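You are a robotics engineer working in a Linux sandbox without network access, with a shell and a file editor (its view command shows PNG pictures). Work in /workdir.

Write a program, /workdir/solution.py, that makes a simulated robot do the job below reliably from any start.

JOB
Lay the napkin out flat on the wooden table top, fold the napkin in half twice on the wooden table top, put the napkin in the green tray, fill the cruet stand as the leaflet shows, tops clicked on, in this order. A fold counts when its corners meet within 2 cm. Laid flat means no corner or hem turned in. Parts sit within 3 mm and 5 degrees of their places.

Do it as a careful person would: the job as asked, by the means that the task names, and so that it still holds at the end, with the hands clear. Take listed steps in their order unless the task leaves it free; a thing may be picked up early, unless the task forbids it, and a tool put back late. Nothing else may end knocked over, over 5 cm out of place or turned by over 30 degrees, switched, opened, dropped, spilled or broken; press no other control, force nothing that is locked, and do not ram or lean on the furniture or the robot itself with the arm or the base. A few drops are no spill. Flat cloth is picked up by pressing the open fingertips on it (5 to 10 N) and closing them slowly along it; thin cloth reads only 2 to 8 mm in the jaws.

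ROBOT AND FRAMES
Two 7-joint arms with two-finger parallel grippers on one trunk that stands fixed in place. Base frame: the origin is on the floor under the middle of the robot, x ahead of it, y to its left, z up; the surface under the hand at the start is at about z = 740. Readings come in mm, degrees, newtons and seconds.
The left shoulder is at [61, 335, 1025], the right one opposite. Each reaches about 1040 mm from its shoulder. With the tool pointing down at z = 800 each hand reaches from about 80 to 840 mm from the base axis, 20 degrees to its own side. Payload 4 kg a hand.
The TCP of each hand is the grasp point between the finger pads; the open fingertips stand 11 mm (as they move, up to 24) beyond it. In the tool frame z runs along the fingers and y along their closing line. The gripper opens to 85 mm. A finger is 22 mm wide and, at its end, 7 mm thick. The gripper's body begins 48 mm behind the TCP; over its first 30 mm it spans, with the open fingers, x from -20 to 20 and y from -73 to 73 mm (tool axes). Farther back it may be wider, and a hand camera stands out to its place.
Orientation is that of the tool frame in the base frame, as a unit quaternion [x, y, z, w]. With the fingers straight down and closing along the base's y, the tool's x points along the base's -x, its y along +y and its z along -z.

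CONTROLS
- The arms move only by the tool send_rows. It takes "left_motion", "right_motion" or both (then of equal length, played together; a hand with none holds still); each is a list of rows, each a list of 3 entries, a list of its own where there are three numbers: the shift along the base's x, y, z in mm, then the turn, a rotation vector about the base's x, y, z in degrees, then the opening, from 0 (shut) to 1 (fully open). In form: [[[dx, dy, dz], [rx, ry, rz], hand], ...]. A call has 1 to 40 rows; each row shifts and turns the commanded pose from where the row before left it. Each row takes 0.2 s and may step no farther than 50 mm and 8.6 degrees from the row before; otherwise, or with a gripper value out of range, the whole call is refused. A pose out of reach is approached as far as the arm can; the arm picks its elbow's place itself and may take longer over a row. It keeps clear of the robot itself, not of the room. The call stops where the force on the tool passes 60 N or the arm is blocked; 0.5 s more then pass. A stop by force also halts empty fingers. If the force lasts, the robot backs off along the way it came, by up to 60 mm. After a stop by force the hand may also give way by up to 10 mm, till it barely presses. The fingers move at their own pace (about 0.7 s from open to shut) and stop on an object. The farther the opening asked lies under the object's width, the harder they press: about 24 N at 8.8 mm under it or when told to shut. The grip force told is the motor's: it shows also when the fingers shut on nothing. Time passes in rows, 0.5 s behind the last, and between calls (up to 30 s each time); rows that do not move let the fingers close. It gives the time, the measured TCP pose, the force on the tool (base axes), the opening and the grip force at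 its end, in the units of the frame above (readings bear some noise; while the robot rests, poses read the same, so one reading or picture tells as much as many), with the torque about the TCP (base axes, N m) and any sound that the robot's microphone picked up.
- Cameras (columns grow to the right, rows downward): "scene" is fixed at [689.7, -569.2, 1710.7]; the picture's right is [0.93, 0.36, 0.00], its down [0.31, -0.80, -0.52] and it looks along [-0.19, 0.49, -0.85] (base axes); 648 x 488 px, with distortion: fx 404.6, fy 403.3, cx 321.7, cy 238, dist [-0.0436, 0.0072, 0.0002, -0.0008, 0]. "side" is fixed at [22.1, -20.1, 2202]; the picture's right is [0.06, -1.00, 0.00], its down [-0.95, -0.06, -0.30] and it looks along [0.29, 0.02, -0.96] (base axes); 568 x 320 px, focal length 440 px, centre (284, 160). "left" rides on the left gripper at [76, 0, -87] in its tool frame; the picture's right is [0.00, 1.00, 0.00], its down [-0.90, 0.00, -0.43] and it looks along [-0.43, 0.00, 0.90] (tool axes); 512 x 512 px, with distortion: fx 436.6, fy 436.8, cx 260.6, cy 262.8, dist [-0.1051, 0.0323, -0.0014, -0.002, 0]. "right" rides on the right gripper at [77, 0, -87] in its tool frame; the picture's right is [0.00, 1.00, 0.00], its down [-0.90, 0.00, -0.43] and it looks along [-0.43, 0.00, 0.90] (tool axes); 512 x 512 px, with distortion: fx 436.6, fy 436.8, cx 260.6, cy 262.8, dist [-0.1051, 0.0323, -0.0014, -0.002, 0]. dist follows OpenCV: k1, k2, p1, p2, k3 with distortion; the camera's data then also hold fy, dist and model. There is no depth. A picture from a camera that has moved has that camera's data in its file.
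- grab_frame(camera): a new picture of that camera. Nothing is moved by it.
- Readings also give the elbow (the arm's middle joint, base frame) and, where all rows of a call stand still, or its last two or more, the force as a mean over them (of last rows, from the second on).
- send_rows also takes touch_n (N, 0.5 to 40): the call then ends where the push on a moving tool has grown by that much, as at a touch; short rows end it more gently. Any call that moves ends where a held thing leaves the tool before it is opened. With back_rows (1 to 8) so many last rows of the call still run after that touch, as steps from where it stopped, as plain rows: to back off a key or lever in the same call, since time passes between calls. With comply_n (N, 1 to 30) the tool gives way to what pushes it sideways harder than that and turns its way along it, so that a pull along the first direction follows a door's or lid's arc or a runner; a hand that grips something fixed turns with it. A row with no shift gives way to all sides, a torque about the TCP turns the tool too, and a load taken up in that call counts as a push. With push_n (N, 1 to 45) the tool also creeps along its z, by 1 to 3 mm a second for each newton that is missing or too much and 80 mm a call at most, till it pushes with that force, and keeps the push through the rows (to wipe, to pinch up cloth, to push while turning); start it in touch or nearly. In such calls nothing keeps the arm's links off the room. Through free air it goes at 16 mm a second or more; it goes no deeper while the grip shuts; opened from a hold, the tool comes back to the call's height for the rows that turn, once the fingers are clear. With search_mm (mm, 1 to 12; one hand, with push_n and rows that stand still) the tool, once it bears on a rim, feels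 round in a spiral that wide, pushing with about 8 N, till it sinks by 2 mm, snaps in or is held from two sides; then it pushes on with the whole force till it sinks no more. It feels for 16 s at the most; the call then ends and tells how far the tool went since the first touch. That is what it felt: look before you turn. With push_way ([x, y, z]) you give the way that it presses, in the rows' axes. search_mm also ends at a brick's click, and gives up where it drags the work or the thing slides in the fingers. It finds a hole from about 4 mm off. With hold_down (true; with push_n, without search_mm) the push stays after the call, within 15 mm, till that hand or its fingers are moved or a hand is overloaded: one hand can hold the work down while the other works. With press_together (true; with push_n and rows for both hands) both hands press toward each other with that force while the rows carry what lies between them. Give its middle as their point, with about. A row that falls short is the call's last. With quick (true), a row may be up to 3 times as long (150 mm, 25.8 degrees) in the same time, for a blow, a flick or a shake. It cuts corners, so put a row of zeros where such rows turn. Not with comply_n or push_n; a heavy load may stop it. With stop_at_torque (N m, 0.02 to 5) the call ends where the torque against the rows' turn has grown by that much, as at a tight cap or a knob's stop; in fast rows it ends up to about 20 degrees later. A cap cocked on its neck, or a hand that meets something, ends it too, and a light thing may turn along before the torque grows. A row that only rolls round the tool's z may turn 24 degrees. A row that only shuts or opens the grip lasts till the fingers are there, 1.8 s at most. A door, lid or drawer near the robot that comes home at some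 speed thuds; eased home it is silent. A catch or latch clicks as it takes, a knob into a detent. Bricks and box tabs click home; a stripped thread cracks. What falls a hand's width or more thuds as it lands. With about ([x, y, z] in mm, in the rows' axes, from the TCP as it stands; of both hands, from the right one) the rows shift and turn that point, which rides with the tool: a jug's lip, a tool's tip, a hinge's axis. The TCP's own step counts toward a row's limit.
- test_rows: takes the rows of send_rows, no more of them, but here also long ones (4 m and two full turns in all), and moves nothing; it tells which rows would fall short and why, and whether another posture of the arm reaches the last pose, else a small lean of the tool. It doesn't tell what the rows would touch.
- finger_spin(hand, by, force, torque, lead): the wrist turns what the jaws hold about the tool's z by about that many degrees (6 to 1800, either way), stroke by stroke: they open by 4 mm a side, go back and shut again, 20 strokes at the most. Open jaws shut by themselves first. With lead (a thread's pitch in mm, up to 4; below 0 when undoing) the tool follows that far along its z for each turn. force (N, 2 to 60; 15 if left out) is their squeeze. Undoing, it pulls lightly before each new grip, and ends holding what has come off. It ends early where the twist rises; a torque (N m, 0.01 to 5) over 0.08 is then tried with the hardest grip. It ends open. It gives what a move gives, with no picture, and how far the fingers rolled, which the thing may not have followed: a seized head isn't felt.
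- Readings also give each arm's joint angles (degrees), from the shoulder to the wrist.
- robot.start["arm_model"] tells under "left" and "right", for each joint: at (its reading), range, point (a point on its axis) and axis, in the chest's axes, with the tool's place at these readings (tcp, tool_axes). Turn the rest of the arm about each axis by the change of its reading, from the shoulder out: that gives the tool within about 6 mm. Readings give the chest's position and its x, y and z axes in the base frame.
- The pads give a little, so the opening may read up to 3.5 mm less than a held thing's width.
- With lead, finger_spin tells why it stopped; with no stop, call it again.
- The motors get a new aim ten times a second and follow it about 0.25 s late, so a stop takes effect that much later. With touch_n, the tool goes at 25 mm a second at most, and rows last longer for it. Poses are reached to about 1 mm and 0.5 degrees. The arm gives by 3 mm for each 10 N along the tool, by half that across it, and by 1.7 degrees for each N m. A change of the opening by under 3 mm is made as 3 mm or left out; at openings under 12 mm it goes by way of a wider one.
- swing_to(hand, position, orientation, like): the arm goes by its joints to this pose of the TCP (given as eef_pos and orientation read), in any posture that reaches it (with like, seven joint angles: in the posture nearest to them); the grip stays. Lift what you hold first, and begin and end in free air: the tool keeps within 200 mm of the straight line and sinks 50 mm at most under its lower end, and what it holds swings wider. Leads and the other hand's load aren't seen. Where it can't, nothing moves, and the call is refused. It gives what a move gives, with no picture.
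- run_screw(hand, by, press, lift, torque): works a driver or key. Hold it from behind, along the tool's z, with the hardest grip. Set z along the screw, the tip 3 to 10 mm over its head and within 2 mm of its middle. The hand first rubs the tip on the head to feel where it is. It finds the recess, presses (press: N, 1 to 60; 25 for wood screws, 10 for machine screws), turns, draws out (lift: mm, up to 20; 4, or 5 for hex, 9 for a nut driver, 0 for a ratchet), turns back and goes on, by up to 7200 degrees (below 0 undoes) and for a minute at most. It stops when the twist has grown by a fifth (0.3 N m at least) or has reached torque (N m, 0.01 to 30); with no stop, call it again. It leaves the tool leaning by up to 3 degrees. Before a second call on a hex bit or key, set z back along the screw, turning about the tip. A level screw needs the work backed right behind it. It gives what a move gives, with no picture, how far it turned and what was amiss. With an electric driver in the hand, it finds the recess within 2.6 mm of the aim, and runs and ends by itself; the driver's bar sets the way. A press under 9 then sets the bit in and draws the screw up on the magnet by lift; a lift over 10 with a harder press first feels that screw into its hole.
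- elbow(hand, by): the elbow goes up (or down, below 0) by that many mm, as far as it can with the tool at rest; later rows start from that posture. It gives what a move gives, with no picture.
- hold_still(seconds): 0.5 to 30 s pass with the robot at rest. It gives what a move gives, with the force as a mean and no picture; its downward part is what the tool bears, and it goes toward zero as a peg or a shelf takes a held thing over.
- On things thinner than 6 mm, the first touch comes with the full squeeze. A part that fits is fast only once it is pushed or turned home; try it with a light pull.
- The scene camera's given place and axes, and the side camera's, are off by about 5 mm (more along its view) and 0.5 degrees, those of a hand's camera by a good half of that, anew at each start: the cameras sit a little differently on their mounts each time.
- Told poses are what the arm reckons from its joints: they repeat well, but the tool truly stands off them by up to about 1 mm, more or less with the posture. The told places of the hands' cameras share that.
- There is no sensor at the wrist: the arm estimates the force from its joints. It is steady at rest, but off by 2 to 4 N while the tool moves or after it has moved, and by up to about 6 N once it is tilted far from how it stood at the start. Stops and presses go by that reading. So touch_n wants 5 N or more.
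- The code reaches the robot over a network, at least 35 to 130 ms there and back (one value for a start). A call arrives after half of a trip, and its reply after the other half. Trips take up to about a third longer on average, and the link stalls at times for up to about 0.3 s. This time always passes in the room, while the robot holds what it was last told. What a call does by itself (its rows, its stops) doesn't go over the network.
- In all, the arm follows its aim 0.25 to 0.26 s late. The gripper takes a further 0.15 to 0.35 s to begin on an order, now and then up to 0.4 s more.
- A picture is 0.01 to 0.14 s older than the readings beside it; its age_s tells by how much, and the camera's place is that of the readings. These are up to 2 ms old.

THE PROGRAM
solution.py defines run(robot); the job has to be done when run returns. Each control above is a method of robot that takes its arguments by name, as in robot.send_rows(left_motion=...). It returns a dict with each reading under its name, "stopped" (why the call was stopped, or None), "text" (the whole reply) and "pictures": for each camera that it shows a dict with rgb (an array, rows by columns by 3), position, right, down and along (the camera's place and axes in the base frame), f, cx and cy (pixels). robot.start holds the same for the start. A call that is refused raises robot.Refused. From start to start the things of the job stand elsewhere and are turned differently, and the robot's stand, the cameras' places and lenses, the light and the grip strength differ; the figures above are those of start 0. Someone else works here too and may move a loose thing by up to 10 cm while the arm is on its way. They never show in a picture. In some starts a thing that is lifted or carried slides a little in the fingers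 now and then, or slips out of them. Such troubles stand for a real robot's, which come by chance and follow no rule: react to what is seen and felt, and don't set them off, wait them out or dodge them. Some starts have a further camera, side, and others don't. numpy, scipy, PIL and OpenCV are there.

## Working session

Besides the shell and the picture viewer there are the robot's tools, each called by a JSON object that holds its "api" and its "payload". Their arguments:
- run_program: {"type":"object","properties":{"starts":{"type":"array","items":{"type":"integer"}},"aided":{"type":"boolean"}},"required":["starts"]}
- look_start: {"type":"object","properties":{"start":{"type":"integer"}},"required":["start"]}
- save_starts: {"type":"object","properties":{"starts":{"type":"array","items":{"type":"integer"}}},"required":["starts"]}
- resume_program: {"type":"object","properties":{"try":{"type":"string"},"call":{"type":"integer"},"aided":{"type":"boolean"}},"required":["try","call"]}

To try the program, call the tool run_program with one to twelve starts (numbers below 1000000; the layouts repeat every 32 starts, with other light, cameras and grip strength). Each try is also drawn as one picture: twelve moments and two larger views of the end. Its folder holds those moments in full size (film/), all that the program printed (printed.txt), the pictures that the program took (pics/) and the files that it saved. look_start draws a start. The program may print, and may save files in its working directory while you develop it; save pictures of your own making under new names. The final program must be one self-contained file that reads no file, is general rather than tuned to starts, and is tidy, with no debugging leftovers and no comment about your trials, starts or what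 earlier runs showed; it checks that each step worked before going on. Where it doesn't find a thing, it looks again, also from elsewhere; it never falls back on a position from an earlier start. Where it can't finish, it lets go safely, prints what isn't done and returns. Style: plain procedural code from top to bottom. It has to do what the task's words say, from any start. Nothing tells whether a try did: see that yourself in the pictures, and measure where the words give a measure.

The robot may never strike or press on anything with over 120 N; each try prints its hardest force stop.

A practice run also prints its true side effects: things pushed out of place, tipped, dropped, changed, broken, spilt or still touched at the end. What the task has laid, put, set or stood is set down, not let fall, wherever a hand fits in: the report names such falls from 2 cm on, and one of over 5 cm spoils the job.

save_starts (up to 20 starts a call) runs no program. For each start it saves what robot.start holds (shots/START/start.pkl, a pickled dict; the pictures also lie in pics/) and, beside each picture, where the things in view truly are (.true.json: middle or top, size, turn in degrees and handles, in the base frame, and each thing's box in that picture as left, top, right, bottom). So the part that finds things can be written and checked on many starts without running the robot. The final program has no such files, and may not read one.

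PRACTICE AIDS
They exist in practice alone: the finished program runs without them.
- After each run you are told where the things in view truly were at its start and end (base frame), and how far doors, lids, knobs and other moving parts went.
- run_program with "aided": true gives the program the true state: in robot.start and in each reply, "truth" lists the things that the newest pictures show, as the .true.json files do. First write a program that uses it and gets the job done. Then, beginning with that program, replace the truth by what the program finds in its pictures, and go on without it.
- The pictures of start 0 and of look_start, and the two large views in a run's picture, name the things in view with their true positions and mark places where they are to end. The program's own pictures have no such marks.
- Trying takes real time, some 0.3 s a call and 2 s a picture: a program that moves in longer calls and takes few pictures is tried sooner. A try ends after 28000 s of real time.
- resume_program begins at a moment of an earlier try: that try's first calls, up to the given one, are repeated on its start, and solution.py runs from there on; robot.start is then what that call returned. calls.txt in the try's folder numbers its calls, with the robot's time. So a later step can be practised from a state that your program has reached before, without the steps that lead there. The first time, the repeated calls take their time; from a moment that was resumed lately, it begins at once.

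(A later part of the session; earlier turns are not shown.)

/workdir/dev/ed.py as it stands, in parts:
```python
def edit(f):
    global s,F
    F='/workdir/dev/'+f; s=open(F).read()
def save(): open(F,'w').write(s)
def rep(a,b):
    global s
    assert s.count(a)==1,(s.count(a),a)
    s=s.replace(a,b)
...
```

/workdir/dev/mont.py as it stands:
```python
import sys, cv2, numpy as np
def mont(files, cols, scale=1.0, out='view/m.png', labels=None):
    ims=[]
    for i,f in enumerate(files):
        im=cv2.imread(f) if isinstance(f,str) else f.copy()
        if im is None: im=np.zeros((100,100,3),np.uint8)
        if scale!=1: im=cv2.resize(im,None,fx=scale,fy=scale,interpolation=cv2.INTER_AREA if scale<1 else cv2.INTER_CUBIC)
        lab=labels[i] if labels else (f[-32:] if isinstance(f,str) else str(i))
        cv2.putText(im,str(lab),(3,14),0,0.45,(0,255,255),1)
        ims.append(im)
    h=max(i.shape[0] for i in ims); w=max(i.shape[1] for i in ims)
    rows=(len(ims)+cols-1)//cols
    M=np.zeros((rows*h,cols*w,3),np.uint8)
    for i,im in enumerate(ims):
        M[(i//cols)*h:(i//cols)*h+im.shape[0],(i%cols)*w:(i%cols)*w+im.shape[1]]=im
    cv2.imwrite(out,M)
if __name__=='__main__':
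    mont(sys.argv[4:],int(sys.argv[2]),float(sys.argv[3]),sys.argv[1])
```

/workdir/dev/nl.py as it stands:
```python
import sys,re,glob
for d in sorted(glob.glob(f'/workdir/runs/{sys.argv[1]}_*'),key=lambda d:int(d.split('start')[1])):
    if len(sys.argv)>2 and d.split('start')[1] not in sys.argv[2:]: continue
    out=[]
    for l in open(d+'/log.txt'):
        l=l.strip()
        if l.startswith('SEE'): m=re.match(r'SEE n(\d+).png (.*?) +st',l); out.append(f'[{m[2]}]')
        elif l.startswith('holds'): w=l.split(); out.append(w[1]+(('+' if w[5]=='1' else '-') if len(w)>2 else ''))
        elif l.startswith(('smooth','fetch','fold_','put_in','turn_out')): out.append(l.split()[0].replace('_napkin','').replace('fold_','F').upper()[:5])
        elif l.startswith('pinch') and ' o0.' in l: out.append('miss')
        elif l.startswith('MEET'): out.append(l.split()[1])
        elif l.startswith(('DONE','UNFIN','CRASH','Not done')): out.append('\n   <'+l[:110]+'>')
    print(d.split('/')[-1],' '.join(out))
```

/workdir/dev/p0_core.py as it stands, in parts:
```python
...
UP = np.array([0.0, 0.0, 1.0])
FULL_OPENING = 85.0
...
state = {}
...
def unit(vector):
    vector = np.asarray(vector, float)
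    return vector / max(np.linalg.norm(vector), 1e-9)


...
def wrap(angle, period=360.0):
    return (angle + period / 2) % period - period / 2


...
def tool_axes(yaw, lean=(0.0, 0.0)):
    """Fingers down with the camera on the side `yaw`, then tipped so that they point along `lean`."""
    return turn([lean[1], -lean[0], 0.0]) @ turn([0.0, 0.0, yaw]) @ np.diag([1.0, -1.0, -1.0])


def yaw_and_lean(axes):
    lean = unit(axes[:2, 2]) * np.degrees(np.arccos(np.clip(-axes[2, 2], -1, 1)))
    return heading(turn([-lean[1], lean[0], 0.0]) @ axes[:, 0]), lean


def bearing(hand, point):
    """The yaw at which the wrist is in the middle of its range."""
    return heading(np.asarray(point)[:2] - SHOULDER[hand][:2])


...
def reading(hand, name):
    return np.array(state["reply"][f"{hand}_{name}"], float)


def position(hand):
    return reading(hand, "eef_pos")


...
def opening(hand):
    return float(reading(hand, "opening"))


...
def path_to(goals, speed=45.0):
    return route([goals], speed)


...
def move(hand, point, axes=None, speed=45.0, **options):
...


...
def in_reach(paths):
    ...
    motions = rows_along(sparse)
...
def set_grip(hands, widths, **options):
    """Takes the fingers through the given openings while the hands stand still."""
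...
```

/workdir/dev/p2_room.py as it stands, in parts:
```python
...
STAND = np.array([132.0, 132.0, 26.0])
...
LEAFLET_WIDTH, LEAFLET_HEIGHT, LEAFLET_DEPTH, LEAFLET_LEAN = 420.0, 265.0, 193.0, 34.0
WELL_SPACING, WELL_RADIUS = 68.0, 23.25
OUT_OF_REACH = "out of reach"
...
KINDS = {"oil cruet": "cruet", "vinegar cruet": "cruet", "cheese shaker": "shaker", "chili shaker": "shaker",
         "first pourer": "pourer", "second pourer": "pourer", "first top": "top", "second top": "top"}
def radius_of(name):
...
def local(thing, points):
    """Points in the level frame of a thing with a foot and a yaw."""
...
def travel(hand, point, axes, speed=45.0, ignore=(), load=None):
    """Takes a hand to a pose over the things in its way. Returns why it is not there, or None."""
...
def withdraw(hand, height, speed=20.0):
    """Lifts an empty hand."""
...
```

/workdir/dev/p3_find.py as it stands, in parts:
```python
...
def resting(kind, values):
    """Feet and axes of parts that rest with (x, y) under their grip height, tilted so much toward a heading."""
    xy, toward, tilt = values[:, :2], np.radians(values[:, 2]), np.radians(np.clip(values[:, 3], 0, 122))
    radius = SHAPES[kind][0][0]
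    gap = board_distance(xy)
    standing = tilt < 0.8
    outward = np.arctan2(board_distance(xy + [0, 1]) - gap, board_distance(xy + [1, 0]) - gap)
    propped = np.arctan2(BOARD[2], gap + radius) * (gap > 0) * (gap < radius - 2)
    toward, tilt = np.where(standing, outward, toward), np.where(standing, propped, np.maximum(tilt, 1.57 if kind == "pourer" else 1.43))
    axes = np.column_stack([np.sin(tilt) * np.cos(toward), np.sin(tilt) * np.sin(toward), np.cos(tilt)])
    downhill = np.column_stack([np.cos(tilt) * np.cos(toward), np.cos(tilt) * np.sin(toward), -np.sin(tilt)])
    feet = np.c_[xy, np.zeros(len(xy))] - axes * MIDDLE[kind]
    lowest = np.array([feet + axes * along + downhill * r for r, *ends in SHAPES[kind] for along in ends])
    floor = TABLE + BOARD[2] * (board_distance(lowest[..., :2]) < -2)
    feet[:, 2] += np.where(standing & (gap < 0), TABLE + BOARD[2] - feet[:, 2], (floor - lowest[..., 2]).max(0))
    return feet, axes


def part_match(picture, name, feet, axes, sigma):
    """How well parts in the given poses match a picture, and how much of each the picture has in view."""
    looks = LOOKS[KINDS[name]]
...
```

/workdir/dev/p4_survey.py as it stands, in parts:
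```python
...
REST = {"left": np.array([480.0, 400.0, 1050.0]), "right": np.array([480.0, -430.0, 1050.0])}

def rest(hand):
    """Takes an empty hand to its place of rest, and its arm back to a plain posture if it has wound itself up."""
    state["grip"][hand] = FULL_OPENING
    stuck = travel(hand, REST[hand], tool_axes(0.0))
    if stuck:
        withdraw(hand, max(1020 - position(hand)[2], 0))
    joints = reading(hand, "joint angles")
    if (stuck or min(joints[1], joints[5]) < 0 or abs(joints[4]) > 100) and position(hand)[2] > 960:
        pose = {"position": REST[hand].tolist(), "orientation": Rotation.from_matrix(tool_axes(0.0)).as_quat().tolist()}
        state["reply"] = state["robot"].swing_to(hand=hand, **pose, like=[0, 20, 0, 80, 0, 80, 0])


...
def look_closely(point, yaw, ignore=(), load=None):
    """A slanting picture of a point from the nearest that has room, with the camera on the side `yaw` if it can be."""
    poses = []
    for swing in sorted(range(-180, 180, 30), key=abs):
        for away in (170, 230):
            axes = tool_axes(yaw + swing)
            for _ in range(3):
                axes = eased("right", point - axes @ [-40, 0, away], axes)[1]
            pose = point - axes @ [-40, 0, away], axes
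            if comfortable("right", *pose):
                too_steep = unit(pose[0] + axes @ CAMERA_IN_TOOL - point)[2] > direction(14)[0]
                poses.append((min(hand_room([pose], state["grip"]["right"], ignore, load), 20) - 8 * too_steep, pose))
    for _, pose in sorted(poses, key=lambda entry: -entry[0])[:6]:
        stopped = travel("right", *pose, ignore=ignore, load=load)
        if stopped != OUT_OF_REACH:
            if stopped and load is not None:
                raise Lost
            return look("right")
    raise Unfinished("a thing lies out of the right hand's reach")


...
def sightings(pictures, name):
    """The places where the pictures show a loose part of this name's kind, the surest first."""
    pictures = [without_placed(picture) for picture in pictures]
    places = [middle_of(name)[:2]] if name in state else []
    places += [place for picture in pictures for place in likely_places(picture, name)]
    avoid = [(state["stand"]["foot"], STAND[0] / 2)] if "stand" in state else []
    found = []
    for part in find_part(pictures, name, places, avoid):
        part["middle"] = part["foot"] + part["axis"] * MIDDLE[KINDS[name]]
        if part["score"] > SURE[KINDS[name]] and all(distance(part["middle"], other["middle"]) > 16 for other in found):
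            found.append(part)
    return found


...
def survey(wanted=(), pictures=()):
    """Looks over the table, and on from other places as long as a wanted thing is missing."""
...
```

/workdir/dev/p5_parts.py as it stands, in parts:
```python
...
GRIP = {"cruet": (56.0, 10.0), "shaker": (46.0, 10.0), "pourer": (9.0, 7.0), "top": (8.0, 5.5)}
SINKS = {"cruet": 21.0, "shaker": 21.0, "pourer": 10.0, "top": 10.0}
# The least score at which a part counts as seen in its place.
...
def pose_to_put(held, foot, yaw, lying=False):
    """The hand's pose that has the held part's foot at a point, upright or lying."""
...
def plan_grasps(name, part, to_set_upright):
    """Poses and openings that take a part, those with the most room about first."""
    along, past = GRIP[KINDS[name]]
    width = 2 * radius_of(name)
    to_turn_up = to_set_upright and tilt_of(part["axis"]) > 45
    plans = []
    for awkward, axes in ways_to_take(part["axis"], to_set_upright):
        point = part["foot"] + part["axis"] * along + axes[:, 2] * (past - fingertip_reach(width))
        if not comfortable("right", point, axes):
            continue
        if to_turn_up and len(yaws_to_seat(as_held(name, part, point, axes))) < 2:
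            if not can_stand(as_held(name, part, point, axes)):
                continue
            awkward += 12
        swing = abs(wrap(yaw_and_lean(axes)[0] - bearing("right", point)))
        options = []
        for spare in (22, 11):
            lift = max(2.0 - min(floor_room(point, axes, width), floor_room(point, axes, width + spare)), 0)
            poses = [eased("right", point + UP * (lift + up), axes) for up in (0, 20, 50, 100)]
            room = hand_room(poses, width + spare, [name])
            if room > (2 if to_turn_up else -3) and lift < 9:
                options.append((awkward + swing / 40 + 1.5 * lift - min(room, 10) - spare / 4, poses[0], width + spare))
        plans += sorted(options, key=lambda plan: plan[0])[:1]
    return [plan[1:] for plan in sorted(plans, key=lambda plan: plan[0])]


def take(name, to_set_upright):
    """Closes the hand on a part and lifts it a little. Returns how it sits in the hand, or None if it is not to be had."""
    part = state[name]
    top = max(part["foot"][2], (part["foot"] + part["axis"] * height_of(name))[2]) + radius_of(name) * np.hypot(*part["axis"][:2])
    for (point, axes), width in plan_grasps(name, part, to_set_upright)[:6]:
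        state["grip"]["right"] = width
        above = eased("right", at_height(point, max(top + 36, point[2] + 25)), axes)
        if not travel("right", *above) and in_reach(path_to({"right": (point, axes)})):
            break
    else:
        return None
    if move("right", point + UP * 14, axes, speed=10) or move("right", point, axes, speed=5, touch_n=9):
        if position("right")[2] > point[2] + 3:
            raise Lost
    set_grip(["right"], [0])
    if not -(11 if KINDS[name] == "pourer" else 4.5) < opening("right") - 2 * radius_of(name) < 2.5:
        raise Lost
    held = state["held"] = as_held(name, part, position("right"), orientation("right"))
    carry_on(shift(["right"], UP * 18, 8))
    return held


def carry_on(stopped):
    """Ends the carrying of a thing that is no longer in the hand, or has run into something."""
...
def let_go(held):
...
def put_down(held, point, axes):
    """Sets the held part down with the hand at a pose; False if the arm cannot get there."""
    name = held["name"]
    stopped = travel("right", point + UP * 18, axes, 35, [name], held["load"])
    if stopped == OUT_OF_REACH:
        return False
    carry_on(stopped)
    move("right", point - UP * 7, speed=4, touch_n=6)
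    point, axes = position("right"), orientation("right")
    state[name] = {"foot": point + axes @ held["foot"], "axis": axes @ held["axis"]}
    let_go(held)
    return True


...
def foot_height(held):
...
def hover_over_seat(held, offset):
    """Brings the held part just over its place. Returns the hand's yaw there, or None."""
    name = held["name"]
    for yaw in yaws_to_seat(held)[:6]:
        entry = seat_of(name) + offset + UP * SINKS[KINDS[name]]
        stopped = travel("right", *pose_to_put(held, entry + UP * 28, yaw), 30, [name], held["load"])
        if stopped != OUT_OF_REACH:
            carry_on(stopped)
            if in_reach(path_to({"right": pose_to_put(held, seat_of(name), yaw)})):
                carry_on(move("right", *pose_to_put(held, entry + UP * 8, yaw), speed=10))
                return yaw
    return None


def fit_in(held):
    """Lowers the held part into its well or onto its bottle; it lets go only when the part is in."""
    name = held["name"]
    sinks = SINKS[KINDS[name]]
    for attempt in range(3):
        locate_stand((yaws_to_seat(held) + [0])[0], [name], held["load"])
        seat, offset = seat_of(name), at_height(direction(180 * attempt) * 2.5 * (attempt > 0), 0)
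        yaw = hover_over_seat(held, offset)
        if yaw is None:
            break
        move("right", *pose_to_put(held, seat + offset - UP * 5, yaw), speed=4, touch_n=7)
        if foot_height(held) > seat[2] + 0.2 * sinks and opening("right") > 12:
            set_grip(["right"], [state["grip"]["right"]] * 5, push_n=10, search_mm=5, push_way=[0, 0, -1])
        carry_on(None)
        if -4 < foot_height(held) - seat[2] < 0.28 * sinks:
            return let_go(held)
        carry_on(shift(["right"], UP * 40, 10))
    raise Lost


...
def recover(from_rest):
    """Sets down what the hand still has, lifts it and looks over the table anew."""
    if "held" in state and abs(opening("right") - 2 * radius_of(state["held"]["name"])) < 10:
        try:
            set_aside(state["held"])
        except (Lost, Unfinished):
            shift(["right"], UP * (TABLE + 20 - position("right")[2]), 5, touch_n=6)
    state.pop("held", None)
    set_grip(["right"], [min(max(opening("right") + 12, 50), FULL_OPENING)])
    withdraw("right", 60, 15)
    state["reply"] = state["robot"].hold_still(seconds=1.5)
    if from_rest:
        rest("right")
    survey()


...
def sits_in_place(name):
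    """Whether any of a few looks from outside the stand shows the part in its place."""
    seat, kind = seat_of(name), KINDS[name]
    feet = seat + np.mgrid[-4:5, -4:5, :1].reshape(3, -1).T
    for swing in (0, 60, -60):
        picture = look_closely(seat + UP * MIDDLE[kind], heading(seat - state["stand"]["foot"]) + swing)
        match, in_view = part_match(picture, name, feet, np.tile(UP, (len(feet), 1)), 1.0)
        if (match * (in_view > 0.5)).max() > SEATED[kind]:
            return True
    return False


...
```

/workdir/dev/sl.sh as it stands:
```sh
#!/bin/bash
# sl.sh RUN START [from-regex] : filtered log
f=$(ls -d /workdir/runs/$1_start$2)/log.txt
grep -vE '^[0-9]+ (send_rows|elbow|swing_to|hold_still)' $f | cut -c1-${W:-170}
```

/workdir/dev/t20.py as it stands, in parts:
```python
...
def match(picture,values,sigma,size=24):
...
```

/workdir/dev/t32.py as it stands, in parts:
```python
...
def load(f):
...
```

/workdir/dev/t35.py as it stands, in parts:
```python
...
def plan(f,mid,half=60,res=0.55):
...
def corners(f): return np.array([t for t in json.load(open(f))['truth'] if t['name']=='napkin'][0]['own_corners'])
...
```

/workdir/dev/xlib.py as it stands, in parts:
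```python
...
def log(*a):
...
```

```bash
cd /workdir; W=200 dev/sl.sh 082 565 | grep -A3 'locate second pourer' | grep -E "^    c|took" | cut -c1-150 | head -14;  W=200 dev/sl.sh 082 565 | grep -A8 'locate second pourer x056' | cut -c1-150; echo 551; W=200 dev/sl.sh 082 551 | grep -B5 'LOST in take' | cut -c1-170; echo 556;  W=240 dev/sl.sh 082 556 | grep -B8 -A3 'LOST in fit_in' | cut -c1-240 | grep -v LOST; echo 561;  W=240 dev/sl.sh 082 561 | grep -B14 -A6 'LOST in fit_in' | cut -c1-240| grep -v LOST; python3 dev/mont.py view/a.png 3 1.0 runs/082_start565/x035*.png runs/082_start565/x036*.png
```

```text
    c228 t261 r[ 502.8 -523.3  768. ] F[-2.  2.  1.] o48.4 {'touch_n': 9}  the force on the tool changed by as much as w  
    c246 t286 r[ 503.9 -524.3  767.4] F[-1.  3.  1.] o48.4 {'touch_n': 9}  the force on the tool changed by as much as w  
    c263 t308 r[ 502.3 -524.6  767.8] F[-1.  3. -0.] o48.4 {'touch_n': 9}  the force on the tool changed by as much as w  
    c280 t330 r[ 501.9 -525.   766.9] F[-0.  2.  3.] o48.4 {'touch_n': 9}  the force on the tool changed by as much as w  
    c297 t355 r[ 504.3 -523.6  767.7] F[-0.  3.  0.] o48.4 {'touch_n': 9}  the force on the tool changed by as much as w  
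    c314 t378 r[ 503.1 -524.   768. ] F[-1.  3.  2.] o48.4 {'touch_n': 9}  the force on the tool changed by as much as w  
    c331 t400 r[ 501.7 -523.3  767.6] F[-1.  2.  1.] o48.4 {'touch_n': 9}  the force on the tool changed by as much as w  
    c348 t422 r[ 505.3 -525.1  765.6] F[-0.  3.  9.] o48.4 {'touch_n': 9}   
    c349 t424 r[ 505.3 -525.1  765.6] F[0. 3. 8.] o17.2    
  took second pourer foot [ 2.9  0.  26.6] pitch -36 gf 31.6
  locate second pourer x056 [ 503. -529.  753.] tilt 94 to 70 s0.77 err [-0.4 -1.6 -0.3] tilt 90
    c348 t422 r[ 505.3 -525.1  765.6] F[-0.  3.  9.] o48.4 {'touch_n': 9}   
    c349 t424 r[ 505.3 -525.1  765.6] F[0. 3. 8.] o17.2    
  took second pourer foot [ 2.9  0.  26.6] pitch -36 gf 31.6
fit_in second pourer c350 t425
  stand x057 [ 450. -285.  748.] s0.39 err [-0.7 -0.2  0. ] -0.1
    c358 t434 r[ 497.9 -319.6  874.2] F[0. 1. 1.] o25.2 {'touch_n': 7}  the force on the tool changed by as much as w  
  depth -0.1
    c359 t435 r[ 497.8 -319.7  873.3] F[-0.  1. -1.] o38.5    
551
mount cheese shaker c129 t166
survey  c129 t166
  locate cheese shaker x024 [ 650. -396.  784.] tilt 0 to 180 s0.80 err [-2.  -0.5  0. ] tilt 0
    c146 t183 r[ 651.  -395.2  805.8] F[ 0. -1.  2.] o66.9 {'touch_n': 9}   
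    c147 t185 r[ 651.1 -395.2  806.2] F[ 0. -1.  2.] o0.0    
  LOST in take
556
mount vinegar cruet c117 t162
  locate vinegar cruet x018 [ 659. -275.  802.] tilt 0 to 0 s0.81 err [-1.   0.4  0. ] tilt 0
    c125 t170 r[ 658.4 -274.6  815.2] F[0. 2. 3.] o66.8 {'touch_n': 9}   
    c126 t172 r[ 658.5 -274.6  816.1] F[-0.  2.  2.] o44.8    
  took vinegar cruet foot [ 0.2  0.  68.1] pitch 0 gf 32.6
fit_in vinegar cruet c127 t174
    c129 t175 r[ 570.6 -404.2  912.1] F[-1.  0. -0.] o0.0   the held thing left the tool; the commanded p  
recover False c129 t175
    c130 t177 r[ 570.7 -403.9  912.2] F[-1. -1. -1.] o50.0    
--
mount first pourer c217 t291
  locate first pourer x033 [ 510. -345.  761.] tilt 90 to 60 s0.89 err [0.6 0.3 0. ] tilt 90
    c225 t302 r[ 506.2 -350.4  776.9] F[ 0. -1.  2.] o37.2 {'touch_n': 9}   
    c226 t303 r[ 506.  -350.1  776.9] F[ 0. -1.  1.] o17.2    
  took first pourer foot [-8.9  0.  18.8] pitch 75 gf 32.1
fit_in first pourer c227 t305
  stand x034 [ 465. -489.  740.] s0.31 err [0.2 0.8 0. ] 0.6
    c232 t309 r[ 481.3 -459.8  896.9] F[-2.  3.  0.] o17.2   the arm was blocked; the commanded pose is no  
recover False c232 t309
set_aside first pourer c232 t309
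561
  stand x023 [ 345. -639.  740.] s0.36 err [1.  1.4 0. ] -0.3
    c163 t229 r[ 298.9 -652.   803.1] F[1. 1. 1.] o44.8 {'touch_n': 7}  the force on the tool changed by as much as w  
  depth -0.3
    c164 t230 r[ 298.9 -652.   803. ] F[1. 1. 1.] o57.0    
  stand x024 [ 346. -640.  740.] s0.36 err [1.7 0.2 0. ] -0.4
  PLACED cheese shaker true-seat [-0.6 -0.5  0. ] tilt 0
  sits cheese shaker True
mount chili shaker c171 t236
  locate chili shaker x026 [ 527. -594.  763.] tilt 90 to -91 s1.01 err [ 2.1 -0.1  0.5] tilt 90
    c179 t248 r[ 526.5 -612.   770.7] F[-1.  1. -1.] o67.0 {'touch_n': 9}   
    c180 t250 r[ 526.6 -612.5  771.7] F[-2.  1.  2.] o44.8    
  took chili shaker foot [32.2  0.  44.7] pitch -45 gf 30.8
fit_in chili shaker c181 t251
  stand x027 [ 346. -640.  740.] s0.36 err [1.7 0.2 0. ] -0.4
recover False c184 t255
set_aside chili shaker c184 t255
    c187 t260 r[ 533.7 -585.9  795. ] F[0. 3. 3.] o44.8 {'touch_n': 6}  the force on the tool changed by as much as w  
  depth -4.3
    c188 t261 r[ 533.8 -585.9  795. ] F[1. 3. 2.] o57.7    
```

```bash
cd /workdir/dev; cat ed.py; mkdir -p old/0610; cp p*.py old/0610/; python3 - <<'EOF'
exec(open('ed.py').read())
edit('p4_survey.py')
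rep('''def rest(hand):
    """Takes an empty hand to its place of rest, and its arm back to a plain posture if it has wound itself up."""
    state["grip"][hand] = FULL_OPENING
    stuck = travel(hand, REST[hand], tool_axes(0.0))
    if stuck:
        withdraw(hand, max(1020 - position(hand)[2], 0))
    joints = reading(hand, "joint angles")
    if (stuck or min(joints[1], joints[5]) < 0 or abs(joints[4]) > 100) and position(hand)[2] > 960:
        pose = {"position": REST[hand].tolist(), "orientation": Rotation.from_matrix(tool_axes(0.0)).as_quat().tolist()}
        state["reply"] = state["robot"].swing_to(hand=hand, **pose, like=[0, 20, 0, 80, 0, 80, 0])
''','''def wound_up(hand):
    joints = reading(hand, "joint angles")
    return min(joints[1], joints[5]) < 0 or abs(joints[4]) > 100


def swing(hand, point, axes):
    """Takes an arm by its joints into a plain posture; False if it finds no way there."""
    try:
        state["reply"] = state["robot"].swing_to(hand=hand, position=point.tolist(), like=[0, 20, 0, 80, 0, 80, 0],
                                                 orientation=Rotation.from_matrix(axes).as_quat().tolist())
    except state["robot"].Refused:
        return False
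    return True


def rest(hand):
    """Takes an empty hand to its place of rest, and its arm back to a plain posture if it has wound itself up."""
    state["grip"][hand] = FULL_OPENING
    stuck = travel(hand, REST[hand], tool_axes(0.0))
    if stuck:
        withdraw(hand, max(1020 - position(hand)[2], 0))
    if (stuck or wound_up(hand)) and position(hand)[2] > 960:
        if any(swing(hand, REST[hand] + [3 * lean, 0, 3 * lean], tool_axes(0.0, (lean, 0))) for lean in (0, 15, 30, 45, 60)):
            travel(hand, REST[hand], tool_axes(0.0))
''')
rep('''    avoid = [(state["stand"]["foot"], STAND[0] / 2)] if "stand" in state else []
''','''    avoid = [(state["stand"]["foot"], STAND[0] / 2)] if "stand" in state and KINDS[name] in ("top", "pourer") else []
''')
rep("for swing in sorted(range(-180, 180, 30), key=abs):\n        for away in (170, 230):\n            axes = tool_axes(yaw + swing)","for aside in sorted(range(-180, 180, 30), key=abs):\n        for away in (170, 230):\n            axes = tool_axes(yaw + aside)")
save()
edit('p3_find.py')
rep('''(floor - lowest[..., 2]).max(0))
    return feet, axes
''','''(floor - lowest[..., 2]).max(0))
    if "stand" in state:
        on_stand = np.abs(local(state["stand"], np.c_[xy, feet[:, 2]])[:, :2]).max(1) < STAND[0] / 2
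        feet[:, 2] += on_stand * (STAND[2] - WELL_DEPTH * standing)
    return feet, axes
''')
save()
edit('p2_room.py')
rep("WELL_SPACING, WELL_RADIUS = 68.0, 23.25","WELL_SPACING, WELL_RADIUS, WELL_DEPTH = 68.0, 23.25, 21.0")
save()
edit('p5_parts.py')
rep('SINKS = {"cruet": 21.0, "shaker": 21.0,','SINKS = {"cruet": WELL_DEPTH, "shaker": WELL_DEPTH,')
rep('''        swing = abs(wrap(yaw_and_lean(axes)[0] - bearing("right", point)))''','''        twist = abs(wrap(yaw_and_lean(axes)[0] - bearing("right", point)))''')
rep("awkward + swing / 40 +","awkward + twist / 40 +")
rep("for swing in (0, 60, -60):","for aside in (0, 60, -60):"); rep('["foot"]) + swing)','["foot"]) + aside)')
rep('''        if not travel("right", *above) and in_reach(path_to({"right": (point, axes)})):
            break
    else:
        return None
    if move("right", point + UP * 14, axes, speed=10) or move("right", point, axes, speed=5, touch_n=9):
        if position("right")[2] > point[2] + 3:
            raise Lost
''','''        if not travel("right", *above) and in_reach(path_to({"right": (point, axes)})):
            if move("right", point + UP * 14, axes, speed=10):
                raise Lost
            if not move("right", point, axes, speed=5, touch_n=9) or position("right")[2] < point[2] + 3:
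                break
            move("right", *above, speed=10)
    else:
        return None
''')
rep('''point + UP * 18, axes, 35, [name], held["load"])''','''point + UP * 28, axes, 35, [name], held["load"])''')
rep('''    move("right", point - UP * 7, speed=4, touch_n=6)
    point, axes''','''    move("right", point - UP * 12, speed=4, touch_n=6)
    point, axes''')
rep('''    for _ in range(3):
        if name not in state:
            survey([name])
        plans = plan_grasps(name, state[name], False)''','''    for _ in range(3):
        if wound_up("right"):
            rest("right")
        if name not in state:
            survey([name])
        plans = plan_grasps(name, state[name], False)''')
rep('''                carry_on(move("right", *pose_to_put(held, entry + UP * 8, yaw), speed=10))
''','')
rep('''    """Lowers the held part into its well or onto its bottle; it lets go only when the part is in."""
    name = held["name"]
    sinks = SINKS[KINDS[name]]
''','''    """Lowers the held part into its well or onto its bottle, and lets go only when it is in.

    It may have slid in the fingers, so it also counts as in once it has sunk well below where it met the rim.
    """
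    name = held["name"]
    sinks, touches = SINKS[KINDS[name]], []
''')
rep('''        move("right", *pose_to_put(held, seat + offset - UP * 5, yaw), speed=4, touch_n=7)
        if foot_height(held) > seat[2] + 0.2 * sinks and opening("right") > 12:
            set_grip(["right"], [state["grip"]["right"]] * 5, push_n=10, search_mm=5, push_way=[0, 0, -1])
        carry_on(None)
        if -4 < foot_height(held) - seat[2] < 0.28 * sinks:
            return let_go(held)
''','''        move("right", *pose_to_put(held, seat + offset - UP * 10, yaw), speed=4, touch_n=7)
        touches.append(foot_height(held) - seat[2])
        if touches[-1] > max(0.2 * sinks, max(touches) - 0.8 * sinks) and opening("right") > 12:
            set_grip(["right"], [state["grip"]["right"]] * 5, push_n=10, search_mm=5, push_way=[0, 0, -1])
        carry_on(None)
        if -8.5 < foot_height(held) - seat[2] < max(0.28 * sinks, max(touches) - 0.72 * sinks):
            return let_go(held)
''')
rep('''if "held" in state and abs(opening("right") - 2 * radius_of(state["held"]["name"])) < 10:''','''if "held" in state and opening("right") > 12:''')
save()
EOF
grep -n "swing" p*.py
```

```text
def edit(f):
    global s,F
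    F='/workdir/dev/'+f; s=open(F).read()
def save(): open(F,'w').write(s)
def rep(a,b):
    global s
    assert s.count(a)==1,(s.count(a),a)
    s=s.replace(a,b)
def block(start,end,new):
    global s
    i=s.index(start); j=s.index(end,i) if end else len(s)
    s=s[:i]+new+s[j:]
p4_survey.py:17:def swing(hand, point, axes):
p4_survey.py:20:        state["reply"] = state["robot"].swing_to(hand=hand, position=point.tolist(), like=[0, 20, 0, 80, 0, 80, 0],
p4_survey.py:34:        if any(swing(hand, REST[hand] + [3 * lean, 0, 3 * lean], tool_axes(0.0, (lean, 0))) for lean in (0, 15, 30, 45, 60)):
p7_napkin.py:99:    swing = abs(wrap(yaw - bearing(hand, pose[0])))
p7_napkin.py:100:    return (np.linalg.norm(lean) / 12 + max(swing - 130, 0) ** 2 / 150 + max(5 - hand_room([pose], width), 0)
p7_napkin.py:274:        swing = wrap(heading(hold["along"]) + SIDE[hand] * 90 - bearing(hand, hold["point"]))
p7_napkin.py:275:        plan["off"][hand] = np.clip(swing, -135, 135) - swing
p7_napkin.py:276:        yaws[hand] = [bearing(hand, hold["point"]) + np.clip(swing, -135, 135) - plan["angle"]]
```

```bash
cd /workdir/dev; sed -i 's/^def swing(hand, point, axes):/def unwind(hand, point, axes):/; s/if any(swing(hand, REST/if any(unwind(hand, REST/' p4_survey.py; cat t34.py | head -40; cd ..; python3 dev/nl.py 071 | cut -c1-420; python3 dev/nl.py 081 | cut -c1-420
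```

```text
import sys,glob,re,cv2,numpy as np
from mont import mont
ims=[];L=[]
for run in sys.argv[1:]:
  for d in sorted(glob.glob(f'/workdir/runs/{run}_*')):
    T=open(d+'/log.txt').read().split('\n'); i=[k for k,l in enumerate(T) if l.startswith('spread')][0]
    see=[l for l in T[:i] if 'SEE' in l][-1]; holds=[l for l in T[:i] if 'holds' in l][-1]; nxt=[l for l in T[i:] if 'SEE' in l][0]
    p=[l for l in T[i:] if l.startswith('  pinch')][0]; laid=[l for l in T[i:] if l.startswith('  laid')][0]
    print(d[-3:],re.search(r'z \[.*?\]',see)[0],holds[8:].replace('np.float64',''),re.findall(r'o[\d.]+',p),re.search(r'span \d+',laid)[0],'->',nxt.split()[2])
    a,b=see.split()[1],nxt.split()[1]
    ims+=[cv2.imread(d+'/'+a)[40:360,40:360],cv2.imread(d+'/h'+a[1:])[40:360,40:360],cv2.resize(cv2.imread(d+'/'+b),(320,320))]; L+=[d[-3:],'','']
mont(ims,9,0.7,'/workdir/view/a.png',L)
071_start480 
   <DONE first_look t14 real 42> [0.32] [0.39] 
   <DONE clear_work_area t100 real 227> [0.39] CC+ [0.93] SMOOT [0.96] SMOOT [0.97] SMOOT [0.99] SMOOT FFIRS FSECO [0.26 gap 4] True [0.26 gap 4] [0.26 gap 4] PUT_I [0.28 gap 26] False 
   <DONE do_napkin t377 real 1011>
071_start482 
   <DONE first_look t14 real 41> [0.35] 
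   <DONE clear_work_area t106 real 218> [0.35] Ca+ [0.84] SMOOT [0.92] TURN_ [0.94] SMOOT TURN_ [0.65] CC- [0.92] SMOOT [0.93] TURN_ [0.92] SMOOT [0.97] SMOOT SMOOT [0.97] FFIRS FSECO [0.27 gap 12] True [0.27 gap 12] [0.27 gap 43] PUT_I [0.26 gap 34] 
   <UNFINISHED do_napkin the napkin could not be folded neatly and put in the tray>
071_start484 
   <DONE first_look t15 real 43> [0.28] 
   <DONE clear_work_area t76 real 162> [0.28] CC+ [0.66] CC- [0.95] SMOOT [0.97] TURN_ SMOOT [0.99] SMOOT SMOOT FFIRS FSECO [0.27 gap 14] True [0.27 gap 14] [0.28 gap 33] PUT_I [0.26 gap 27] False 
   <UNFINISHED do_napkin the napkin could not be folded neatly and put in the tray>
071_start485 
   <DONE first_look t13 real 40> [0.37] 
   <DONE clear_work_area t67 real 138> [0.37] Ca+ [0.85] CC- [0.91] SMOOT [0.93] TURN_ SMOOT [0.95] TURN_ [0.96] SMOOT SMOOT FFIRS FSECO [0.26 gap 17] True [0.26 gap 17] [0.27 gap 30] PUT_I [0.26 gap 22] 
   <UNFINISHED do_napkin the napkin could not be folded neatly and put in the tray>
071_start487 
   <DONE first_look t15 real 36> [0.36] 
   <DONE clear_work_area t68 real 135> [0.36] CC+ [0.92] SMOOT [0.98] SMOOT SMOOT SMOOT FFIRS FSECO [0.26 gap 13] True [0.26 gap 13] [0.28 gap 22] PUT_I [0.26 gap 22] False 
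   <DONE do_napkin t304 real 859>
071_start492 
   <DONE first_look t14 real 40> [0.33] 
   <DONE clear_work_area t83 real 189> [0.33] CC+ [0.95] SMOOT [0.98] TURN_ [0.99] SMOOT [0.98] TURN_ [0.99] SMOOT [0.98] SMOOT [0.99] CC+ [0.95] SMOOT [0.96] TURN_ [0.97] SMOOT [0.98] TURN_ [0.97] SMOOT SMOOT [0.98] 
   <UNFINISHED do_napkin time cap>
071_start494 
   <DONE first_look t13 real 38> [0.38] 
   <DONE clear_work_area t78 real 163> [0.38] CC+ [0.97] SMOOT [0.98] SMOOT [0.98] SMOOT SMOOT FFIRS FSECO [0.26 gaps 4,6] True [0.26 gaps 4,6] [0.27 gaps 3,11] PUT_I [0.27 gaps 1,28] True 
   <DONE do_napkin t307 real 841>
071_start496 
   <DONE first_look t14 real 41> [0.37] [0.39] [0.38] [0.38] 
   <DONE clear_work_area t144 real 328> [0.43] CC+ [0.96] SMOOT [0.97] TURN_ SMOOT [0.98] SMOOT SMOOT FFIRS FSECO [0.26 gaps 6,9] True [0.26 gaps 6,9] [0.27 gaps 6,20] PUT_I [0.26 gaps 5,9] 
   <UNFINISHED do_napkin the napkin could not be folded neatly and put in the tray>
071_start497 
   <DONE first_look t14 real 42> [0.34] 
   <DONE clear_work_area t83 real 181> [0.34] CC+ [0.96] SMOOT [0.97] SMOOT [0.98] SMOOT SMOOT FFIRS 
   <UNFINISHED do_napkin the napkin could not be folded neatly and put in the tray>
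071_start498 
   <DONE first_look t15 real 42> [0.38] [0.45] [0.45] [0.47] 
   <DONE clear_work_area t152 real 344> [0.49] CC- [0.49] CC+ [0.86] SMOOT [0.96] SMOOT [0.96] SMOOT [0.98] SMOOT FFIRS FSECO [0.26 gap 15] True [0.26 gap 15] [0.27 gap 15] PUT_I [0.25 gap 11] True 
   <DONE do_napkin t476 real 1314>
071_start504 
   <DONE first_look t15 real 40> [0.35] 
   <DONE clear_work_area t86 real 173> [0.35] CC+ [0.94] SMOOT TURN_ [0.89] SMOOT [0.89] TURN_ [0.88] CC+ [0.97] SMOOT SMOOT SMOOT SMOOT FFIRS FSECO [0.26 gaps 4,7] True [0.26 gaps 4,7] [0.26 gaps 4,6] PUT_I [0.25 gaps 1,8] False 
   <UNFINISHED do_napkin the napkin could not be folded neatly and put in the tray>
071_start507 
   <DONE first_look t14 real 40> [0.27] 
   <DONE clear_work_area t66 real 142> [0.28] CC+ [0.8] CC- [0.96] SMOOT [0.98] SMOOT [0.99] SMOOT SMOOT FFIRS 
   <UNFINISHED do_napkin the napkin could not be folded neatly and put in the tray>
081_start512 
   <DONE first_look t15 real 37> [0.32] [0.39] 
   <DONE clear_work_area t100 real 179> [0.39] CC+ [0.95] SMOOT [0.98] SMOOT [0.98] SMOOT SMOOT FFIRS FSECO 
   <CRASH ^^>
081_start513 
   <DONE first_look t16 real 34> [0.3] 
   <DONE clear_work_area t83 real 134> [0.3] CC+ [0.66] CC+ [0.72] Ca+ [0.7] CC- [0.8] CC+ [0.79] SMOOT TURN_ [0.79] SMOOT [0.81] aC+ miss [0.73] CC- miss [0.79] CC+ [0.73] CC+ miss [0.77] 
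   <UNFINISHED do_napkin time cap>
081_start515 
   <DONE first_look t15 real 32> [0.35] 
   <DONE clear_work_area t107 real 182> [0.35] CC+ [0.93] SMOOT [0.97] SMOOT SMOOT [0.98] SMOOT [0.98] FFIRS FSECO [0.27 gap 17] est15 [0.27 gap 17] [0.27 gap 18] PUT_I [0.26 gap 11] est12 [0.26 gap 11] None FETCH [0.41] CC- [0.88] SMOOT [0.95] CC+ [0.94] SMOOT [0.97] TURN_ [1.0] SMOOT [1.0] TURN_ [0.97] SMOOT SMOOT 
   <UNFINISHED do_napkin time cap>
081_start518 
   <DONE first_look t14 real 34> [0.35] 
   <DONE clear_work_area t86 real 140> [0.35] CC+ [0.94] SMOOT [0.98] SMOOT SMOOT SMOOT FFIRS FSECO [0.26 gap 13] est14 [0.26 gap 13] [0.27 gap 13] PUT_I [0.25 gap 10] [0.25 gap 10] None FETCH [0.49] CC+ [0.58] CC- [0.72] CC+ [0.89] SMOOT [0.94] TURN_ SMOOT [0.94] TURN_ [0.95] SMOOT [0.94] SMOOT 
   <UNFINISHED do_napkin time cap>
081_start520 
   <DONE first_look t15 real 30> [0.29] 
   <DONE clear_work_area t68 real 107> [0.29] CC+ [0.94] SMOOT [0.97] TURN_ SMOOT [0.98] TURN_ SMOOT SMOOT [0.98] CC+ miss [0.95] SMOOT [0.97] TURN_ [0.96] SMOOT [0.97] TURN_ [0.95] SMOOT [0.97] SMOOT [0.91] CC- miss [0.97] SMOOT TURN_ [0.97] SMOOT TURN_ [0.96] SMOOT [0.98] SMOOT [0.97] 
   <UNFINISHED do_napkin time cap>
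081_start521 
   <DONE first_look t15 real 36> [0.38] 
   <DONE clear_work_area t82 real 133> [0.38] CC+ [0.76] CC- [0.79] CC+ [0.93] SMOOT TURN_ [0.95] CC+ [0.93] SMOOT [0.97] TURN_ [0.98] SMOOT [0.99] TURN_ [0.99] SMOOT SMOOT CC+ [0.9] SMOOT [0.94] TURN_ [0.95] SMOOT TURN_ SMOOT SMOOT CC+ [0.93] SMOOT [0.98] SMOOT [0.98] SMOOT SMOOT 
   <UNFINISHED do_napkin time cap>
081_start523 
   <DONE first_look t14 real 32> [0.37] 
   <DONE clear_work_area t90 real 144> [0.37] CC+ [0.95] SMOOT [0.97] TURN_ SMOOT [0.97] SMOOT SMOOT FFIRS FSECO [0.25 gap 11] est8 [0.25 gap 11] [0.26 gap 11] PUT_I [0.26 gap 5] est10 [0.26 gap 5] FETCH [0.4 gaps 25,48] CC+ [0.66] CC- [0.95] SMOOT [0.97] SMOOT [0.98] SMOOT SMOOT [0.98] FFIRS FSECO [0.26 gaps 1,9] est11 [0.26 gaps 1,9] [0.26 gaps 1,8] PUT_I [0.27 gaps 1,26] estinf 
   <DONE do_napkin t713 real 1946>
081_start525 
   <DONE first_look t18 real 41> [0.35] 
   <DONE clear_work_area t104 real 164> [0.35] CC+ [0.86] SMOOT [0.91] TURN_ [0.71] CC- [0.92] CC+ [0.96] SMOOT [0.97] SMOOT [0.98] SMOOT SMOOT FFIRS FSECO [0.26 gap 16] est20 [0.26 gap 16] [0.26 gap 16] PUT_I [0.25 gap 16] est17 [0.25 gap 16] FETCH [0.28] 
   <UNFINISHED do_napkin time cap>
081_start527 
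   <DONE first_look t14 real 32> [0.37] 
   <DONE clear_work_area t65 real 109> [0.37] CC+ [0.78] CC+ [0.95] SMOOT [0.97] SMOOT [0.98] SMOOT SMOOT FFIRS FSECO [0.26 gap 16] est16 [0.26 gap 16] [0.27 gap 16] PUT_I [0.26 gap 17] [0.26 gap 17] None FETCH [0.58] Ca- [0.62] CC+ [0.76] CC- [0.32 gaps 3,25] 
   <UNFINISHED do_napkin time cap>
081_start529 
   <DONE first_look t14 real 30> [0.34] 
   <DONE clear_work_area t86 real 137> [0.34] CC+ [0.87] CC- [0.97] SMOOT SMOOT SMOOT SMOOT FFIRS FSECO [0.26 gap 12] est10 [0.26 gap 12] [0.26 gap 13] PUT_I [0.25 gap 12] est13 [0.25 gap 12] FETCH [0.42] Ca- [0.56] aa+ [0.74] aC+ [0.81] SMOOT TURN_ [0.91] SMOOT [0.92] TURN_ [0.95] SMOOT SMOOT 
   <UNFINISHED do_napkin time cap>
081_start533 
   <DONE first_look t14 real 34> [0.34] 
   <DONE clear_work_area t65 real 108> [0.34] CC+ [0.95] SMOOT [0.98] SMOOT SMOOT SMOOT FFIRS FSECO [0.26 gap 16] est10 [0.26 gap 16] [0.26 gap 15] PUT_I [0.25 gap 9] est10 [0.25 gap 9] FETCH [0.2 gap 58] CC+ [0.35] CC- [0.36] Ca- [0.42] aa+ 
   <UNFINISHED do_napkin the napkin was not found>
081_start535 
   <DONE first_look t14 real 34> [0.37] [0.39] 
   <DONE clear_work_area t113 real 208> [0.41] CC+ [0.9] CC- [0.96] SMOOT [0.97] TURN_ SMOOT [1.0] SMOOT SMOOT FFIRS FSECO [0.25 gaps 4,9] est3 [0.25 gaps 4,9] [0.25 gaps 3,9] PUT_I [0.25 gaps 1,13] est22 [0.25 gaps 1,13] FETCH [0.3 gaps 50,51] CC+ [0.59] CC+ miss [0.66] 
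   <UNFINISHED do_napkin time cap>
```

```bash
cd /workdir/dev; cat t35.py; cat > t37.py <<'EOF'
import sys,glob,re,cv2,json,numpy as np
# true state of each corner at every near-flat look: displacement from the best-fit square
def fit(C):
    best=None
    for drop in range(4):
        for flip in (1,-1):
            Q=np.array([[-1,-1],[1,-1],[1,1],[-1,1]])*156.*[1,flip]; k=[i for i in range(4) if i!=drop]
            a,b=Q[k]-Q[k].mean(0),C[k,:2]-C[k,:2].mean(0); t=np.arctan2((a[:,0]*b[:,1]-a[:,1]*b[:,0]).sum(),(a*b).sum()); R=np.array([[np.cos(t),-np.sin(t)],[np.sin(t),np.cos(t)]])
            P=(Q-Q[k].mean(0))@R.T+C[k,:2].mean(0); e=np.linalg.norm(P-C[:,:2],axis=1)
            if best is None or e[k].sum()<best[0]: best=(e[k].sum(),e,flip)
    return best[1],best[2]
if __name__=='__main__':
  for run in sys.argv[1:]:
    for d in sorted(glob.glob(f'/workdir/runs/{run}*')):
        out=[]
        for l in open(d+'/log.txt'):
            if l.startswith(('spread','smooth','turn_out','fold_first','fetch','open_')): out.append(l[:2].upper())
            if l.startswith('fold_first') and 'all' not in sys.argv: break
            m=re.match(r'  SEE n(\d+).png ([\d.]+)',l)
            if m and float(m[2])>0.8:
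                t=[t for t in json.load(open(glob.glob(d+f'/x{m[1]}*.json')[0]))['truth'] if t['name']=='napkin'][0]; C=np.array(t['own_corners']); e,f=fit(C)
                out.append(f"[{m[1]}{'+' if f>0 else '-'} {m[2][1:]} "+' '.join(f"c{i}:{e[i]:.0f}z{C[i,2]-740:.0f}" for i in range(4) if e[i]>16)+']')
        print(d[-3:],' '.join(out))
EOF
python3 t37.py 071 081
```

```text
from v import *
import re,os
ims=[];L=[]
def plan(f,mid,half=60,res=0.55):
    c=json.load(open(f)); p={k:np.array(v) if isinstance(v,list) and k!='truth' else v for k,v in c.items()}; rgb=cv2.imread(f[:-4]+'png')
    o=np.arange(-half,half,res); P=np.stack(np.meshgrid(mid[0]-o,mid[1]-o,[742],indexing='ij'),-1)[:,:,0]
    im=cv2.remap(rgb,project(p,P).astype(np.float32),None,cv2.INTER_CUBIC); im=np.clip(im*(130/np.median(im[...,2]))**.7,0,255).astype(np.uint8)
    for q in corners(f): cv2.circle(im,(int((mid[1]-q[1]+half)/res),int((mid[0]-q[0]+half)/res)),3,(255,0,0),-1)
    return im
def corners(f): return np.array([t for t in json.load(open(f))['truth'] if t['name']=='napkin'][0]['own_corners'])
if __name__=='__main__':
 for run in sys.argv[1:]:
  for d in sorted(glob.glob(f'/workdir/runs/{run}_*')):
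    T=open(d+'/log.txt').read().split('\n')
    for i,l in enumerate(T):
        if not l.startswith('turn_out'): continue
        j=i+1; 
        while j<len(T) and T[j].startswith('    '): j+=1
        touch=[x for x in T[i:j] if "'touch_n': 10" in x]
        if not touch: continue
        a=[x for x in T[:i] if 'SEE' in x][-1].split()[1]; b=[x for x in T[i:] if 'SEE' in x]
        if not b: continue
        b=b[0].split()[1]; fa,fb=(glob.glob(f'{d}/x{n[1:4]}_*.json')[0] for n in (a,b))
        for t in touch:
            xy=np.array(re.search(r'[lr]\[(.*?)\]',t)[1].split(),float); C=corners(fa); k=np.argmin(np.linalg.norm(C[:,:2]-xy[:2],axis=1)); m=C[k,:2]+unit(C[:,:2].mean(0)-C[k,:2])*5
            ims+=[plan(fa,m),plan(fb,m)]; L+=[f'{d[-3:]} {a[:4]} c{k}',f'after z{corners(fb)[k,2]-740:.0f}']
 mont(ims,8,1,'/workdir/view/a.png',L); print(len(ims))
480 SP [014- .93 c2:25z1] SM [016- .96 ] SM [018- .97 ] SM [020- .99 ] SM FO
482 SP [015- .84 c3:81z1] SM [017- .92 c3:69z1] TU [020- .94 c3:37z1] SM TU SP [025- .92 c1:35z1] SM [028- .93 c3:28z1] TU [031- .92 c0:17z1 c3:30z1] SM [034- .97 ] SM SM [037- .97 ] FO
484 SP SP [013- .95 c0:25z1] SM [015- .97 ] TU SM [018- .99 ] SM SM FO
485 SP [011- .85 c3:92z5] SP [014- .91 c1:42z1 c3:20z8] SM [017- .93 c1:36z1] TU SM [020- .95 c1:21z1] TU [023- .96 c3:17z8] SM SM FO
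487 SP [011- .92 ] SM [013- .98 ] SM SM SM FO
492 SP [012- .95 c3:28z5] SM [014- .98 c3:20z4] TU [016- .99 ] SM [018- .98 c3:17z1] TU [021- .99 c3:18z1] SM [024- .98 c3:20z1] SM [027- .99 c3:21z1] SP [029- .95 c2:32z1] SM [031- .96 c2:24z1] TU [034- .97 ] SM [037- .98 c3:16z1] TU [040- .97 ] SM SM [043- .98 ]
494 SP [012- .97 ] SM [014- .98 ] SM [016- .98 ] SM SM FO
496 SP [023- .96 ] SM [025- .97 ] TU SM [027- .98 ] SM SM FO
497 SP [012- .96 ] SM [014- .97 ] SM [016- .98 ] SM SM FO
498 SP SP [025+ .86 c0:41z14 c1:22z1 c3:16z1] SM [027+ .96 ] SM [029+ .96 ] SM [031+ .98 ] SM FO
504 SP [012- .94 c0:41z1] SM TU [015- .89 c0:98z29] SM [018- .89 c0:98z30] TU [021- .88 c0:26z24] SP [023- .97 ] SM SM SM SM FO
507 SP SP [013- .96 ] SM [016- .98 ] SM [019- .99 ] SM SM FO
512 SP [014- .95 ] SM [016- .98 ] SM [018- .98 ] SM SM FO
513 SP SP SP SP SP SM TU SM [024- .81 c0:36z3 c2:87z1 c3:49z1] SP SP SP SP
515 SP [014- .93 c0:27z1] SM [016- .97 ] SM SM [018- .98 ] SM [020- .98 ] FO
518 SP [013- .94 c3:30z2] SM [015- .98 c3:18z2] SM SM SM FO
520 SP [011- .94 c3:33z1] SM [013- .97 c3:16z1] TU SM [015- .98 ] TU SM SM [017- .98 c3:17z1] SP [019- .95 c3:66z1] SM [021- .97 c3:62z1] TU [024- .96 c3:57z1] SM [027- .97 c3:57z1] TU [030- .95 c3:64z1] SM [033- .97 c3:64z1] SM [036- .91 c3:63z9] SP [039- .97 c3:27z1] SM TU [041- .97 c3:50z1] SM TU [044- .96 c3:44z1] SM [047- .98 c3:41z1] SM [050- .97 c3:40z1]
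521 SP SP SP [016- .93 c3:54z1] SM TU [019- .95 c3:94z1] SP [021- .93 c3:38z1] SM [023- .97 c3:35z1] TU [025- .98 c3:32z1] SM [027- .99 c3:32z1] TU [030- .99 c3:31z1] SM SM SP [032- .9 c2:59z1 c3:21z1] SM [034- .94 c2:57z1] TU [036- .95 c2:60z1] SM TU SM SM SP [038- .93 c1:25z1] SM [040- .98 ] SM [042- .98 ] SM SM
523 SP [012- .95 c3:38z9] SM [014- .97 c3:32z9] TU SM [016- .97 c3:19z10] SM SM FO
525 SP [014- .86 c2:96z3] SM [016- .91 c2:90z3] TU SP [022- .92 c3:55z0] SP [025- .96 c1:19z5] SM [028- .97 ] SM [031- .98 ] SM SM FO
527 SP SP [013- .95 c3:26z2] SM [015- .97 ] SM [017- .98 ] SM SM FO
529 SP [012- .87 c2:60z2] SP [015- .97 ] SM SM SM SM FO
533 SP [011- .95 c3:17z1] SM [013- .98 ] SM SM SM FO
535 SP [017- .9 c2:36z1] SP [019- .96 c1:21z1] SM [022- .97 ] TU SM [025- .0 ] SM SM FO
```

```bash
cd /workdir/dev; cat > t38.py <<'EOF'
import sys; sys.argv_=sys.argv[1:]
from t35 import *
# t38.py run:start:pic:corner ...  close plan views of corners
ims=[];L=[]
for a in sys.argv[1:]:
    run,s,ns,k=a.split(':')
    for n in ns.split(','):
        f=glob.glob(f'/workdir/runs/{run}_start{s}/x{int(n):03d}_*.json')[0]; C=corners(f); k=int(k); m=C[k,:2]+unit(C[:,:2].mean(0)-C[k,:2])*10
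        ims.append(plan(f,m,65,0.5)); L.append(f'{s} {n} c{k}')
mont(ims,6,1,'/workdir/view/a.png',L)
EOF
python3 t38.py 071:492:12,14,16,21,27:3 071:492:43:3 081:520:11,13,15,17,19,50:3 081:521:21,23,25,30:3 081:518:15:3 081:523:16:3 071:485:14,17,20,23:1 071:482:28,34:3
```

```text
(no output)
```

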